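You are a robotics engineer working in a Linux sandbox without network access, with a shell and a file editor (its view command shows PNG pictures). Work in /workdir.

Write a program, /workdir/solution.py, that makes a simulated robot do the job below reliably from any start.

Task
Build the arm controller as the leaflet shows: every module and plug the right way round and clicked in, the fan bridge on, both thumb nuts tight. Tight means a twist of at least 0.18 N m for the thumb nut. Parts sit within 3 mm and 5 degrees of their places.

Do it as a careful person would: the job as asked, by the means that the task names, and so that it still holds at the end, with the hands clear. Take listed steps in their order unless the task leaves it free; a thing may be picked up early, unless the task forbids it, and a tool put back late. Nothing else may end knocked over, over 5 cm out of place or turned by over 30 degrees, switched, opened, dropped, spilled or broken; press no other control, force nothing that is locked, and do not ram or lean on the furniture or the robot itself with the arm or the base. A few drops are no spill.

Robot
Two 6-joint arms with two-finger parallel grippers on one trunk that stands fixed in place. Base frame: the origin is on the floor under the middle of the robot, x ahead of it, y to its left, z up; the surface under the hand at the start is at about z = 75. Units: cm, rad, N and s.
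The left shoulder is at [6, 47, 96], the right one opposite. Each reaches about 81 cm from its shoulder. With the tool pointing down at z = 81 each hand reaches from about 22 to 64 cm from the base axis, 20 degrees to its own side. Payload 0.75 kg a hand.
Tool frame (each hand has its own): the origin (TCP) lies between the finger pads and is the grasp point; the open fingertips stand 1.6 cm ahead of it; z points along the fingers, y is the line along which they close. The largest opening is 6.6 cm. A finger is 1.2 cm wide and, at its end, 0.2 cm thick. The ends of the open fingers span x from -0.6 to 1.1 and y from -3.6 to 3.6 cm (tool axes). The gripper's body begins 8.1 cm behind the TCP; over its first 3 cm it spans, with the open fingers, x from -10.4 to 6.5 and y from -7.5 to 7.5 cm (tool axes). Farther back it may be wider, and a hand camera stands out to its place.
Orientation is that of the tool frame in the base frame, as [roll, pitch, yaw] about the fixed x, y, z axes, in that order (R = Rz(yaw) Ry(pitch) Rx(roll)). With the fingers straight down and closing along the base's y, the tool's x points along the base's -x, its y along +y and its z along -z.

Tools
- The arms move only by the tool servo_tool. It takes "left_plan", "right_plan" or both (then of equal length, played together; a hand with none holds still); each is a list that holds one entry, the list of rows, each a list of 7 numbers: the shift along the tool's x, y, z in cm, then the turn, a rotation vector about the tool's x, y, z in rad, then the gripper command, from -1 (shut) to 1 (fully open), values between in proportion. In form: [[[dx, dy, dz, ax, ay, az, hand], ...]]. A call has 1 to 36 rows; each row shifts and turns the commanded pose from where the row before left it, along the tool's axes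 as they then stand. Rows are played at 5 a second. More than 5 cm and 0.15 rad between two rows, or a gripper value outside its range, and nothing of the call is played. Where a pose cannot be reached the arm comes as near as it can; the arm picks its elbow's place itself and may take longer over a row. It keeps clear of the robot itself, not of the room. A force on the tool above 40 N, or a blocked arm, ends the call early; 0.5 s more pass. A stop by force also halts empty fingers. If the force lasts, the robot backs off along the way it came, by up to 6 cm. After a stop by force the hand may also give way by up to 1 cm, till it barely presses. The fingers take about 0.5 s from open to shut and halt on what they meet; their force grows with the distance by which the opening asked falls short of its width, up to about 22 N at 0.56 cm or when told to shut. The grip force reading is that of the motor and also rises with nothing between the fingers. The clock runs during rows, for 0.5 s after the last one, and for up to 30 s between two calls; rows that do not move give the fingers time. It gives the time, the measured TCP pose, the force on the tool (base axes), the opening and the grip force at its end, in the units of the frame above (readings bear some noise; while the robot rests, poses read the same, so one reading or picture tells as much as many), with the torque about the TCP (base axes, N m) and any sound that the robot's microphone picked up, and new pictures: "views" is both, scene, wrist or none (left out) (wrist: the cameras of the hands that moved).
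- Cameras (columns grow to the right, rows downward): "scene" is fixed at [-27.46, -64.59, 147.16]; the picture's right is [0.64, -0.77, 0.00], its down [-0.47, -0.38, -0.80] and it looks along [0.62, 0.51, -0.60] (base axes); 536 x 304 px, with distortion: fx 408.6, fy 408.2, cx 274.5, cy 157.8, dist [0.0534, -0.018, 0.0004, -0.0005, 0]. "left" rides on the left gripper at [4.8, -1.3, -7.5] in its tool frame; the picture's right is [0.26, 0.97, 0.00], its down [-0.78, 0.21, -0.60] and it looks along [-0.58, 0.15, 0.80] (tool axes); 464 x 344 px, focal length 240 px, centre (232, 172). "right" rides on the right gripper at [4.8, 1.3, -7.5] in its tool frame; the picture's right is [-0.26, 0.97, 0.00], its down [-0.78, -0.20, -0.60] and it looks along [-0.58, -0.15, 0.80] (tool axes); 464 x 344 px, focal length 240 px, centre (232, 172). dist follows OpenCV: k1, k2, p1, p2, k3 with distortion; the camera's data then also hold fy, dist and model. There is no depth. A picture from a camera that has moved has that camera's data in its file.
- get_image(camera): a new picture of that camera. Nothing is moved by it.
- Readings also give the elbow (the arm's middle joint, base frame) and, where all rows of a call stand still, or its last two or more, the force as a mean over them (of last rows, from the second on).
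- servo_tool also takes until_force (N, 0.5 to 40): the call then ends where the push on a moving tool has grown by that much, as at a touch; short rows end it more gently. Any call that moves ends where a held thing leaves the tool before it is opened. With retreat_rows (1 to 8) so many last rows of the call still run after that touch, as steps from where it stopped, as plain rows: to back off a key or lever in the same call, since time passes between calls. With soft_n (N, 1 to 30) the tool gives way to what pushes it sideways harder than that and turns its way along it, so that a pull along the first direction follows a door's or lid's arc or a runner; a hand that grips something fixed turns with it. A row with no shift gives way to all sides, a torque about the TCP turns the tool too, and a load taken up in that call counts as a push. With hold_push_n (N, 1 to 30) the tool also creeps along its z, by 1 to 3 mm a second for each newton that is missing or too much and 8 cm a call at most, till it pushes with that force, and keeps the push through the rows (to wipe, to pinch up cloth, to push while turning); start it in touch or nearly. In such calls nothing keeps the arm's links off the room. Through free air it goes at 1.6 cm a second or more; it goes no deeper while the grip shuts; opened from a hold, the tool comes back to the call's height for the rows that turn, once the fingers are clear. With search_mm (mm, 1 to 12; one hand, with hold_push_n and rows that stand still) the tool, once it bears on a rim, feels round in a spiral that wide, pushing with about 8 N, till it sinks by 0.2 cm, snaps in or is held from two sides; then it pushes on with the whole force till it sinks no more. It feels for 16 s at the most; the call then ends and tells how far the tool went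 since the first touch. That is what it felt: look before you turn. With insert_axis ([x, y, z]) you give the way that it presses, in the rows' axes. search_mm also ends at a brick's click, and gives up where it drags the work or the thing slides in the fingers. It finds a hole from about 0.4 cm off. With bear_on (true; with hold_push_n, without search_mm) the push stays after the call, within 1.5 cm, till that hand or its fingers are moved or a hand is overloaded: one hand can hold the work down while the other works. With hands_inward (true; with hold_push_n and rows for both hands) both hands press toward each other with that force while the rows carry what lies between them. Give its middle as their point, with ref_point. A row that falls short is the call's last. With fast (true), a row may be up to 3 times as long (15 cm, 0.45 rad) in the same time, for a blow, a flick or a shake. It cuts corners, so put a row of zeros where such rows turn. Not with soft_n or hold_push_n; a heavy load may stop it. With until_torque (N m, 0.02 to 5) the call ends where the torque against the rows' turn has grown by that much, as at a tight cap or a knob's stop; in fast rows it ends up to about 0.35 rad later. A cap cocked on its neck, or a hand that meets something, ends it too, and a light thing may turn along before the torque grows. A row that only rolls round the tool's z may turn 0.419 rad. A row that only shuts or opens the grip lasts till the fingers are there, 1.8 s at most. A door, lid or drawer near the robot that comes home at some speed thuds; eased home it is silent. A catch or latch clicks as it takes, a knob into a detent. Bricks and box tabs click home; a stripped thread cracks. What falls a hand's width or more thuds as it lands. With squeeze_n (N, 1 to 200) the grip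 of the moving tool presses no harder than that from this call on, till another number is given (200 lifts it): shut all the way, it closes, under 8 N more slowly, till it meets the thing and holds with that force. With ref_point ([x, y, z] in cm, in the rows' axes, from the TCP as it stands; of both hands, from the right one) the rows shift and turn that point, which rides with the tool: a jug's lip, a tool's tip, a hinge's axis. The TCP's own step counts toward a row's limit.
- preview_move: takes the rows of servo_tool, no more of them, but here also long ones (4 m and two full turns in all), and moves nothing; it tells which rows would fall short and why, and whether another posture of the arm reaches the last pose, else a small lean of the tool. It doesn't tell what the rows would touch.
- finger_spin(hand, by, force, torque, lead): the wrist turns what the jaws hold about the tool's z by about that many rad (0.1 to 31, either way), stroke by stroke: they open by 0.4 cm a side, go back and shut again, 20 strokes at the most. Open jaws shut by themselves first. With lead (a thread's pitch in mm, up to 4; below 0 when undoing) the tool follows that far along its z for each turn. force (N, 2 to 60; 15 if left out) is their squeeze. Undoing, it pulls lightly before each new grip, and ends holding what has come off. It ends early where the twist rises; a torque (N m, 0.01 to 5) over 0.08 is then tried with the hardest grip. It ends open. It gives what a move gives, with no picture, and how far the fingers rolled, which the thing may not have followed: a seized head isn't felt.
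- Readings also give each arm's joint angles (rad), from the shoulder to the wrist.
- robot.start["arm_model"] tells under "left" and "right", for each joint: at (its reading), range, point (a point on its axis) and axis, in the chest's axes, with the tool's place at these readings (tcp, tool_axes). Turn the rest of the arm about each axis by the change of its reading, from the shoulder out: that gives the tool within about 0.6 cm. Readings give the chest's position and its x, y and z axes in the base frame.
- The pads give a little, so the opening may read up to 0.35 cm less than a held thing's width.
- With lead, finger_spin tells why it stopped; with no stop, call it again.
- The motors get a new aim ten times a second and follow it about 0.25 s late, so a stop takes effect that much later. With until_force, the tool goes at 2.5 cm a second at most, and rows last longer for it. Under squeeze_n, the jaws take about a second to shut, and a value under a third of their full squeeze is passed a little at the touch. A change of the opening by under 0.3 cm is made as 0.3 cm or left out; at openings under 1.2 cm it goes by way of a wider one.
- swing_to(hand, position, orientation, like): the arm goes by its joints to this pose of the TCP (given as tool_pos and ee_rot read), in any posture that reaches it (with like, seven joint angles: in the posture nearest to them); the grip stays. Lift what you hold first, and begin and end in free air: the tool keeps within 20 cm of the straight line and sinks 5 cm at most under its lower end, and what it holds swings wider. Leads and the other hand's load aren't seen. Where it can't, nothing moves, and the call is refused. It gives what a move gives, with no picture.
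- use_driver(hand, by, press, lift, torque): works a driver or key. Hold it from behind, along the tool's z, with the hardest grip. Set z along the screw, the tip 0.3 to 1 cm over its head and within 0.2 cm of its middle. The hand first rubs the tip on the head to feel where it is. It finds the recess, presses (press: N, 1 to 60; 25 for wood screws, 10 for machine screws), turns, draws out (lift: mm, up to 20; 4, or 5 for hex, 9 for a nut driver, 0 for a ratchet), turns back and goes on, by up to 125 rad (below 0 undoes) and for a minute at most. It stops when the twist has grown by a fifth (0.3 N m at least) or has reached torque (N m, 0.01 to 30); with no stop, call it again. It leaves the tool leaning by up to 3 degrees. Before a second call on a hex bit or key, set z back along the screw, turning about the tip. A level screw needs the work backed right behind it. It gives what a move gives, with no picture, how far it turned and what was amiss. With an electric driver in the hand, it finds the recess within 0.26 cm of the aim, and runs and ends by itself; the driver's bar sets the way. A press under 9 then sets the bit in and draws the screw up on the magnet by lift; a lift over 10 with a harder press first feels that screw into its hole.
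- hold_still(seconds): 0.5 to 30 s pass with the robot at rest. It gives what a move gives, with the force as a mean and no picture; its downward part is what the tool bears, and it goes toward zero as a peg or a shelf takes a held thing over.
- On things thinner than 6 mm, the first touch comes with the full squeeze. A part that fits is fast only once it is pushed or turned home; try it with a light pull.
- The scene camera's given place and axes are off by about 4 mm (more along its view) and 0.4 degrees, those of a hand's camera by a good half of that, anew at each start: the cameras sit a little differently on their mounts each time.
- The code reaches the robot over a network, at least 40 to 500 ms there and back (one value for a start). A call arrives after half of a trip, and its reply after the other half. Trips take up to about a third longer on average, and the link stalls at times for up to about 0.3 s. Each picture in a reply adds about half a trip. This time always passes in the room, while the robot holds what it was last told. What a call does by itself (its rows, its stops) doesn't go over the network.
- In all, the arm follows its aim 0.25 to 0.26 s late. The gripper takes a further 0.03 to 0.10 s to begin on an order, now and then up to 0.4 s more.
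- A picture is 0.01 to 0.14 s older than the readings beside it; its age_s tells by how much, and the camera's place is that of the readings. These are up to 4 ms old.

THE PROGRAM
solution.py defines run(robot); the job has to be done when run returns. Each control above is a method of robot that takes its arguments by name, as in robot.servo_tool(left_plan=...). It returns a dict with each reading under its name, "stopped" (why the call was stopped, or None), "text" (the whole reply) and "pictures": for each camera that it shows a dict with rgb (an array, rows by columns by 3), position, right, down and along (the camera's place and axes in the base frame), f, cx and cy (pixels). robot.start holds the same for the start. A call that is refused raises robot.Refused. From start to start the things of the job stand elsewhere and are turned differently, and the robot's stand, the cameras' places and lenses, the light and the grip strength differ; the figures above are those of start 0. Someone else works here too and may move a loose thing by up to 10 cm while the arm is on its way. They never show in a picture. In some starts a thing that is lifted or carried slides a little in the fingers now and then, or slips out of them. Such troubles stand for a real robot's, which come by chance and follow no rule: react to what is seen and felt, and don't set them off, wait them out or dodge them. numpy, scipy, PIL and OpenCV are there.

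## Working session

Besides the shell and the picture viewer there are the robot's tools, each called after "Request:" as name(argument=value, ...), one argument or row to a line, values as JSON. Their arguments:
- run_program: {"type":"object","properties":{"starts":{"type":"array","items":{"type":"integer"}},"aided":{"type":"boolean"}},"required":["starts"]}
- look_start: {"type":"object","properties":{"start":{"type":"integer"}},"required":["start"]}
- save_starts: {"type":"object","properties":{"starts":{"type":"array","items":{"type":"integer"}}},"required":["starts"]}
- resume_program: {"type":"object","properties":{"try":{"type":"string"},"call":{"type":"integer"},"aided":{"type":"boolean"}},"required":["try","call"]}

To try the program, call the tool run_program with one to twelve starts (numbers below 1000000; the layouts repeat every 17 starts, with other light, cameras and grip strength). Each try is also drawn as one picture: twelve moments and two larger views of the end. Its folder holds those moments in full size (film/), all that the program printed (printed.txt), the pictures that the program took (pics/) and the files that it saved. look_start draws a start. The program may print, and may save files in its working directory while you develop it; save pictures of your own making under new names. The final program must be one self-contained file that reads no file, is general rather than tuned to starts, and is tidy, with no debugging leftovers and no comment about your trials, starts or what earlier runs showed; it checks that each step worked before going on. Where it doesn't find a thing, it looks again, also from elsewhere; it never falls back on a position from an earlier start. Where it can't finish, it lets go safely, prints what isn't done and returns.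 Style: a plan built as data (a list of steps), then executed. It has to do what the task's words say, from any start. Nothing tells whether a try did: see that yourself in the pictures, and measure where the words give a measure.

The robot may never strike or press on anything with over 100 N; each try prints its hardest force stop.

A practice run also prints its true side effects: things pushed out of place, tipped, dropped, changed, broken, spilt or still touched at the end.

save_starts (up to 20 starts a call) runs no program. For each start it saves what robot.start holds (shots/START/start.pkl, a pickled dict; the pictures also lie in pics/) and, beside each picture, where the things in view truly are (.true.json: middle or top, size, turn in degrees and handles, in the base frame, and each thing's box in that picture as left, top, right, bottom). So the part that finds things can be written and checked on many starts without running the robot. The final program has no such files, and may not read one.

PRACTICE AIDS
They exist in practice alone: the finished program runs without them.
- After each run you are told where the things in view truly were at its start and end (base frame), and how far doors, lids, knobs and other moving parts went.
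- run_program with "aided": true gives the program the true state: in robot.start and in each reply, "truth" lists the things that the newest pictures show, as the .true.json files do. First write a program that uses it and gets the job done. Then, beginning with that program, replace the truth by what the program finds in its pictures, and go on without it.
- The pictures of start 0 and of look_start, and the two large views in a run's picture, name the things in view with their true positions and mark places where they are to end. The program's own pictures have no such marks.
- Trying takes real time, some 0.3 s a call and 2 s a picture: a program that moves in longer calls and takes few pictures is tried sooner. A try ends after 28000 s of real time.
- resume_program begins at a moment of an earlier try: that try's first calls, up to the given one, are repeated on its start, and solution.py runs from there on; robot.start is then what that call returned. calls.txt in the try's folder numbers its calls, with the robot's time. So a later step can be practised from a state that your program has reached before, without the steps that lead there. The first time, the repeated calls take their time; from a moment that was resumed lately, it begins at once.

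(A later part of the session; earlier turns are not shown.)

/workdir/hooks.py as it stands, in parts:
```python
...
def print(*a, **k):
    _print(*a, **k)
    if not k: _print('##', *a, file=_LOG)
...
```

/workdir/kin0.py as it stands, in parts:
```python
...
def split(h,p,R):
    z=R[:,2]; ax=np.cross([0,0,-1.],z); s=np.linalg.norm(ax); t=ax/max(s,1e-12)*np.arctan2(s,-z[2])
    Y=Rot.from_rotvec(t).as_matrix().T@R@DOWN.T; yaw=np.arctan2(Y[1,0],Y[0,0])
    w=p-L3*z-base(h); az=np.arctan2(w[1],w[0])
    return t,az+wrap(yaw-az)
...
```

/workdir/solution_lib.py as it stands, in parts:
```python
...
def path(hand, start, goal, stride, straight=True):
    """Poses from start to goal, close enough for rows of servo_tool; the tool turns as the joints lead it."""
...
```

View /tmp/prebridge0.png

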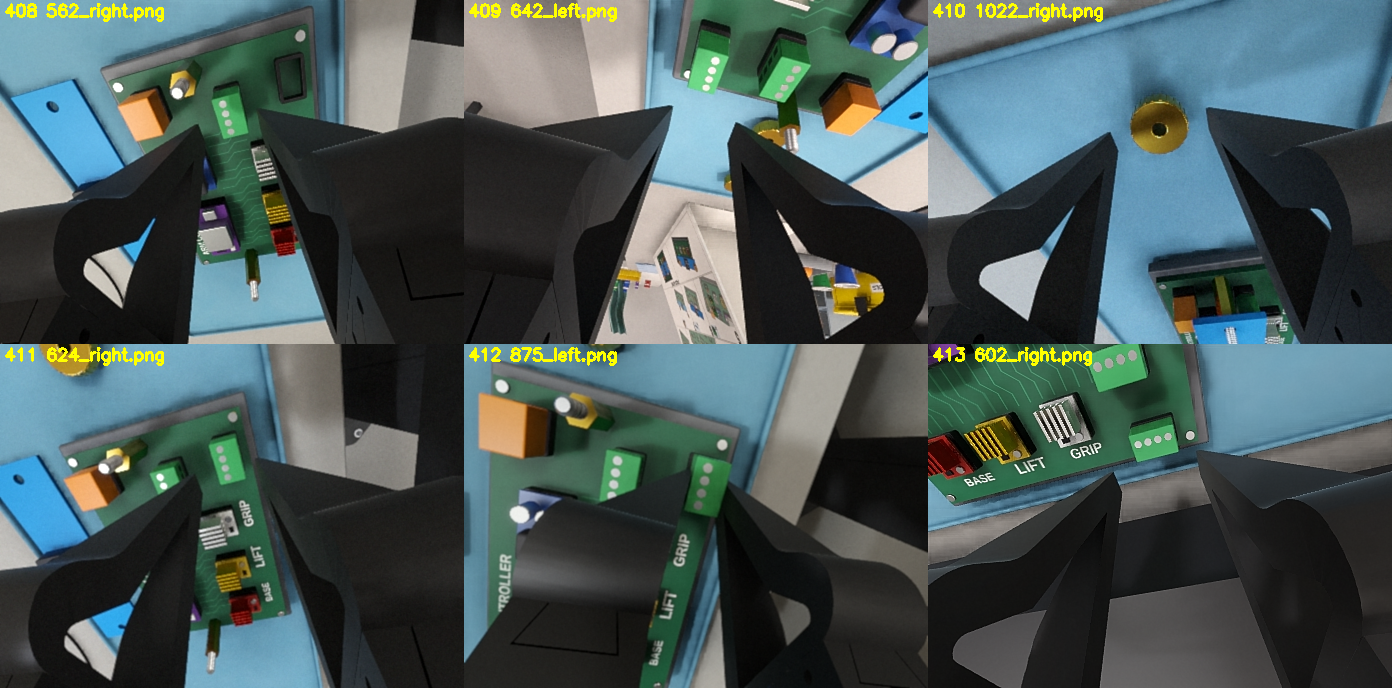

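View /tmp/prebridge1.png

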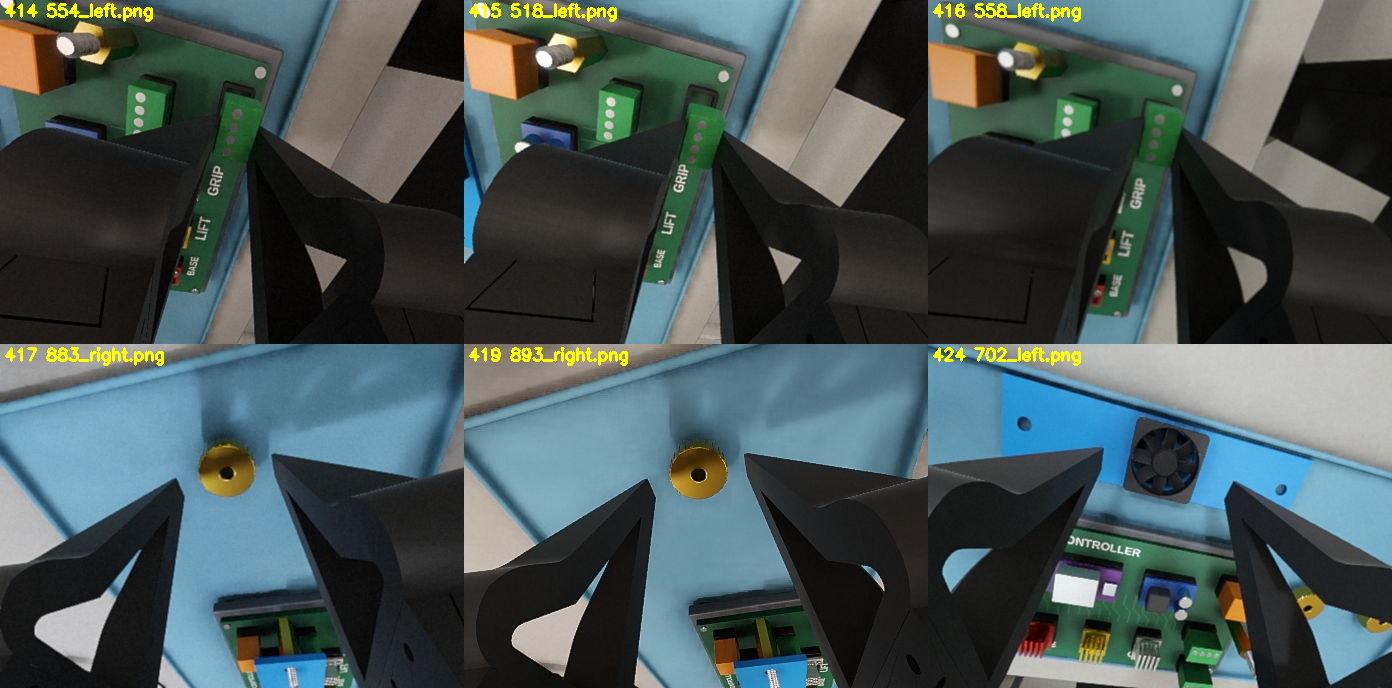

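```bash
cd /workdir && python3 - <<'E'
import glob,os,cv2,numpy as np
tiles=[]
for d in sorted(glob.glob('runs/046_start*')):
    fs=sorted([f for f in glob.glob(d+'/pics/*.png') if 'scene' not in f], key=lambda f:int(os.path.basename(f).split('_')[0]))
    n=len(fs); best=None
    for i in range(int(n*0.40),int(n*0.78)):
        im=cv2.imread(fs[i]); h=cv2.cvtColor(im,cv2.COLOR_BGR2HSV)
        pur=((h[...,0]>128)&(h[...,0]<155)&(h[...,1]>90)&(h[...,2]>40)).sum()
        navy=((h[...,0]>109)&(h[...,0]<124)&(h[...,1]>110)&(h[...,2]>40)).sum()
        s=min(pur,navy)*(1+0.5*i/n)
        if best is None or s>best[0]: best=(s,i,im)
    s,i,im=best
    cv2.putText(im,d[-3:]+' '+os.path.basename(fs[i]),(4,16),0,0.55,(0,255,255),2)
    tiles.append(im); print(d,n,i,int(s))
for j in range(2):
    t=tiles[6*j:6*j+6]
    cv2.imwrite(f'/tmp/hidden{j}.png',np.vstack([np.hstack(t[:3]),np.hstack(t[3:])]))
E
```

```text
runs/046_start408 104 68 952
runs/046_start409 102 64 828
runs/046_start410 99 68 1007
runs/046_start411 96 65 1650
runs/046_start412 119 53 1552
runs/046_start413 93 50 1070
runs/046_start414 89 63 120
runs/046_start415 86 37 441
runs/046_start416 93 62 1233
runs/046_start417 91 45 329
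runs/046_start419 92 60 1391
runs/046_start424 127 86 2363
```

View /tmp/hidden0.png

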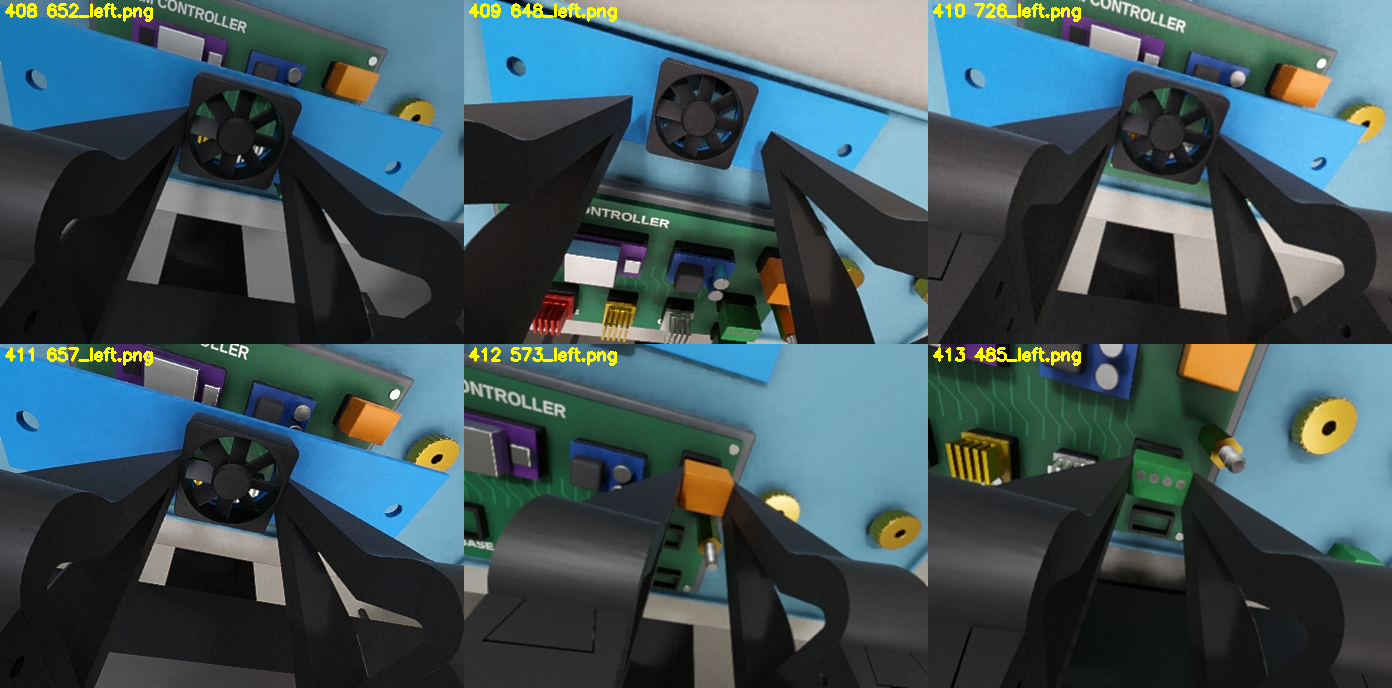

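View /tmp/hidden1.png

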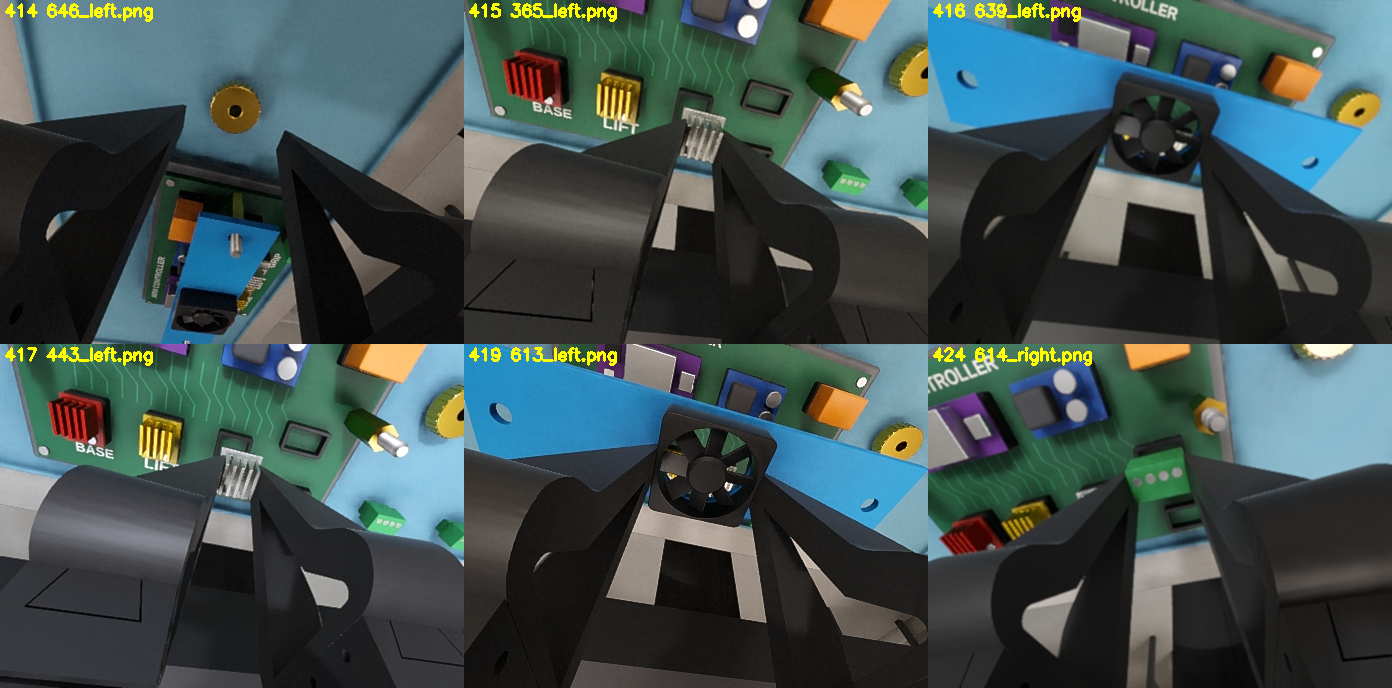

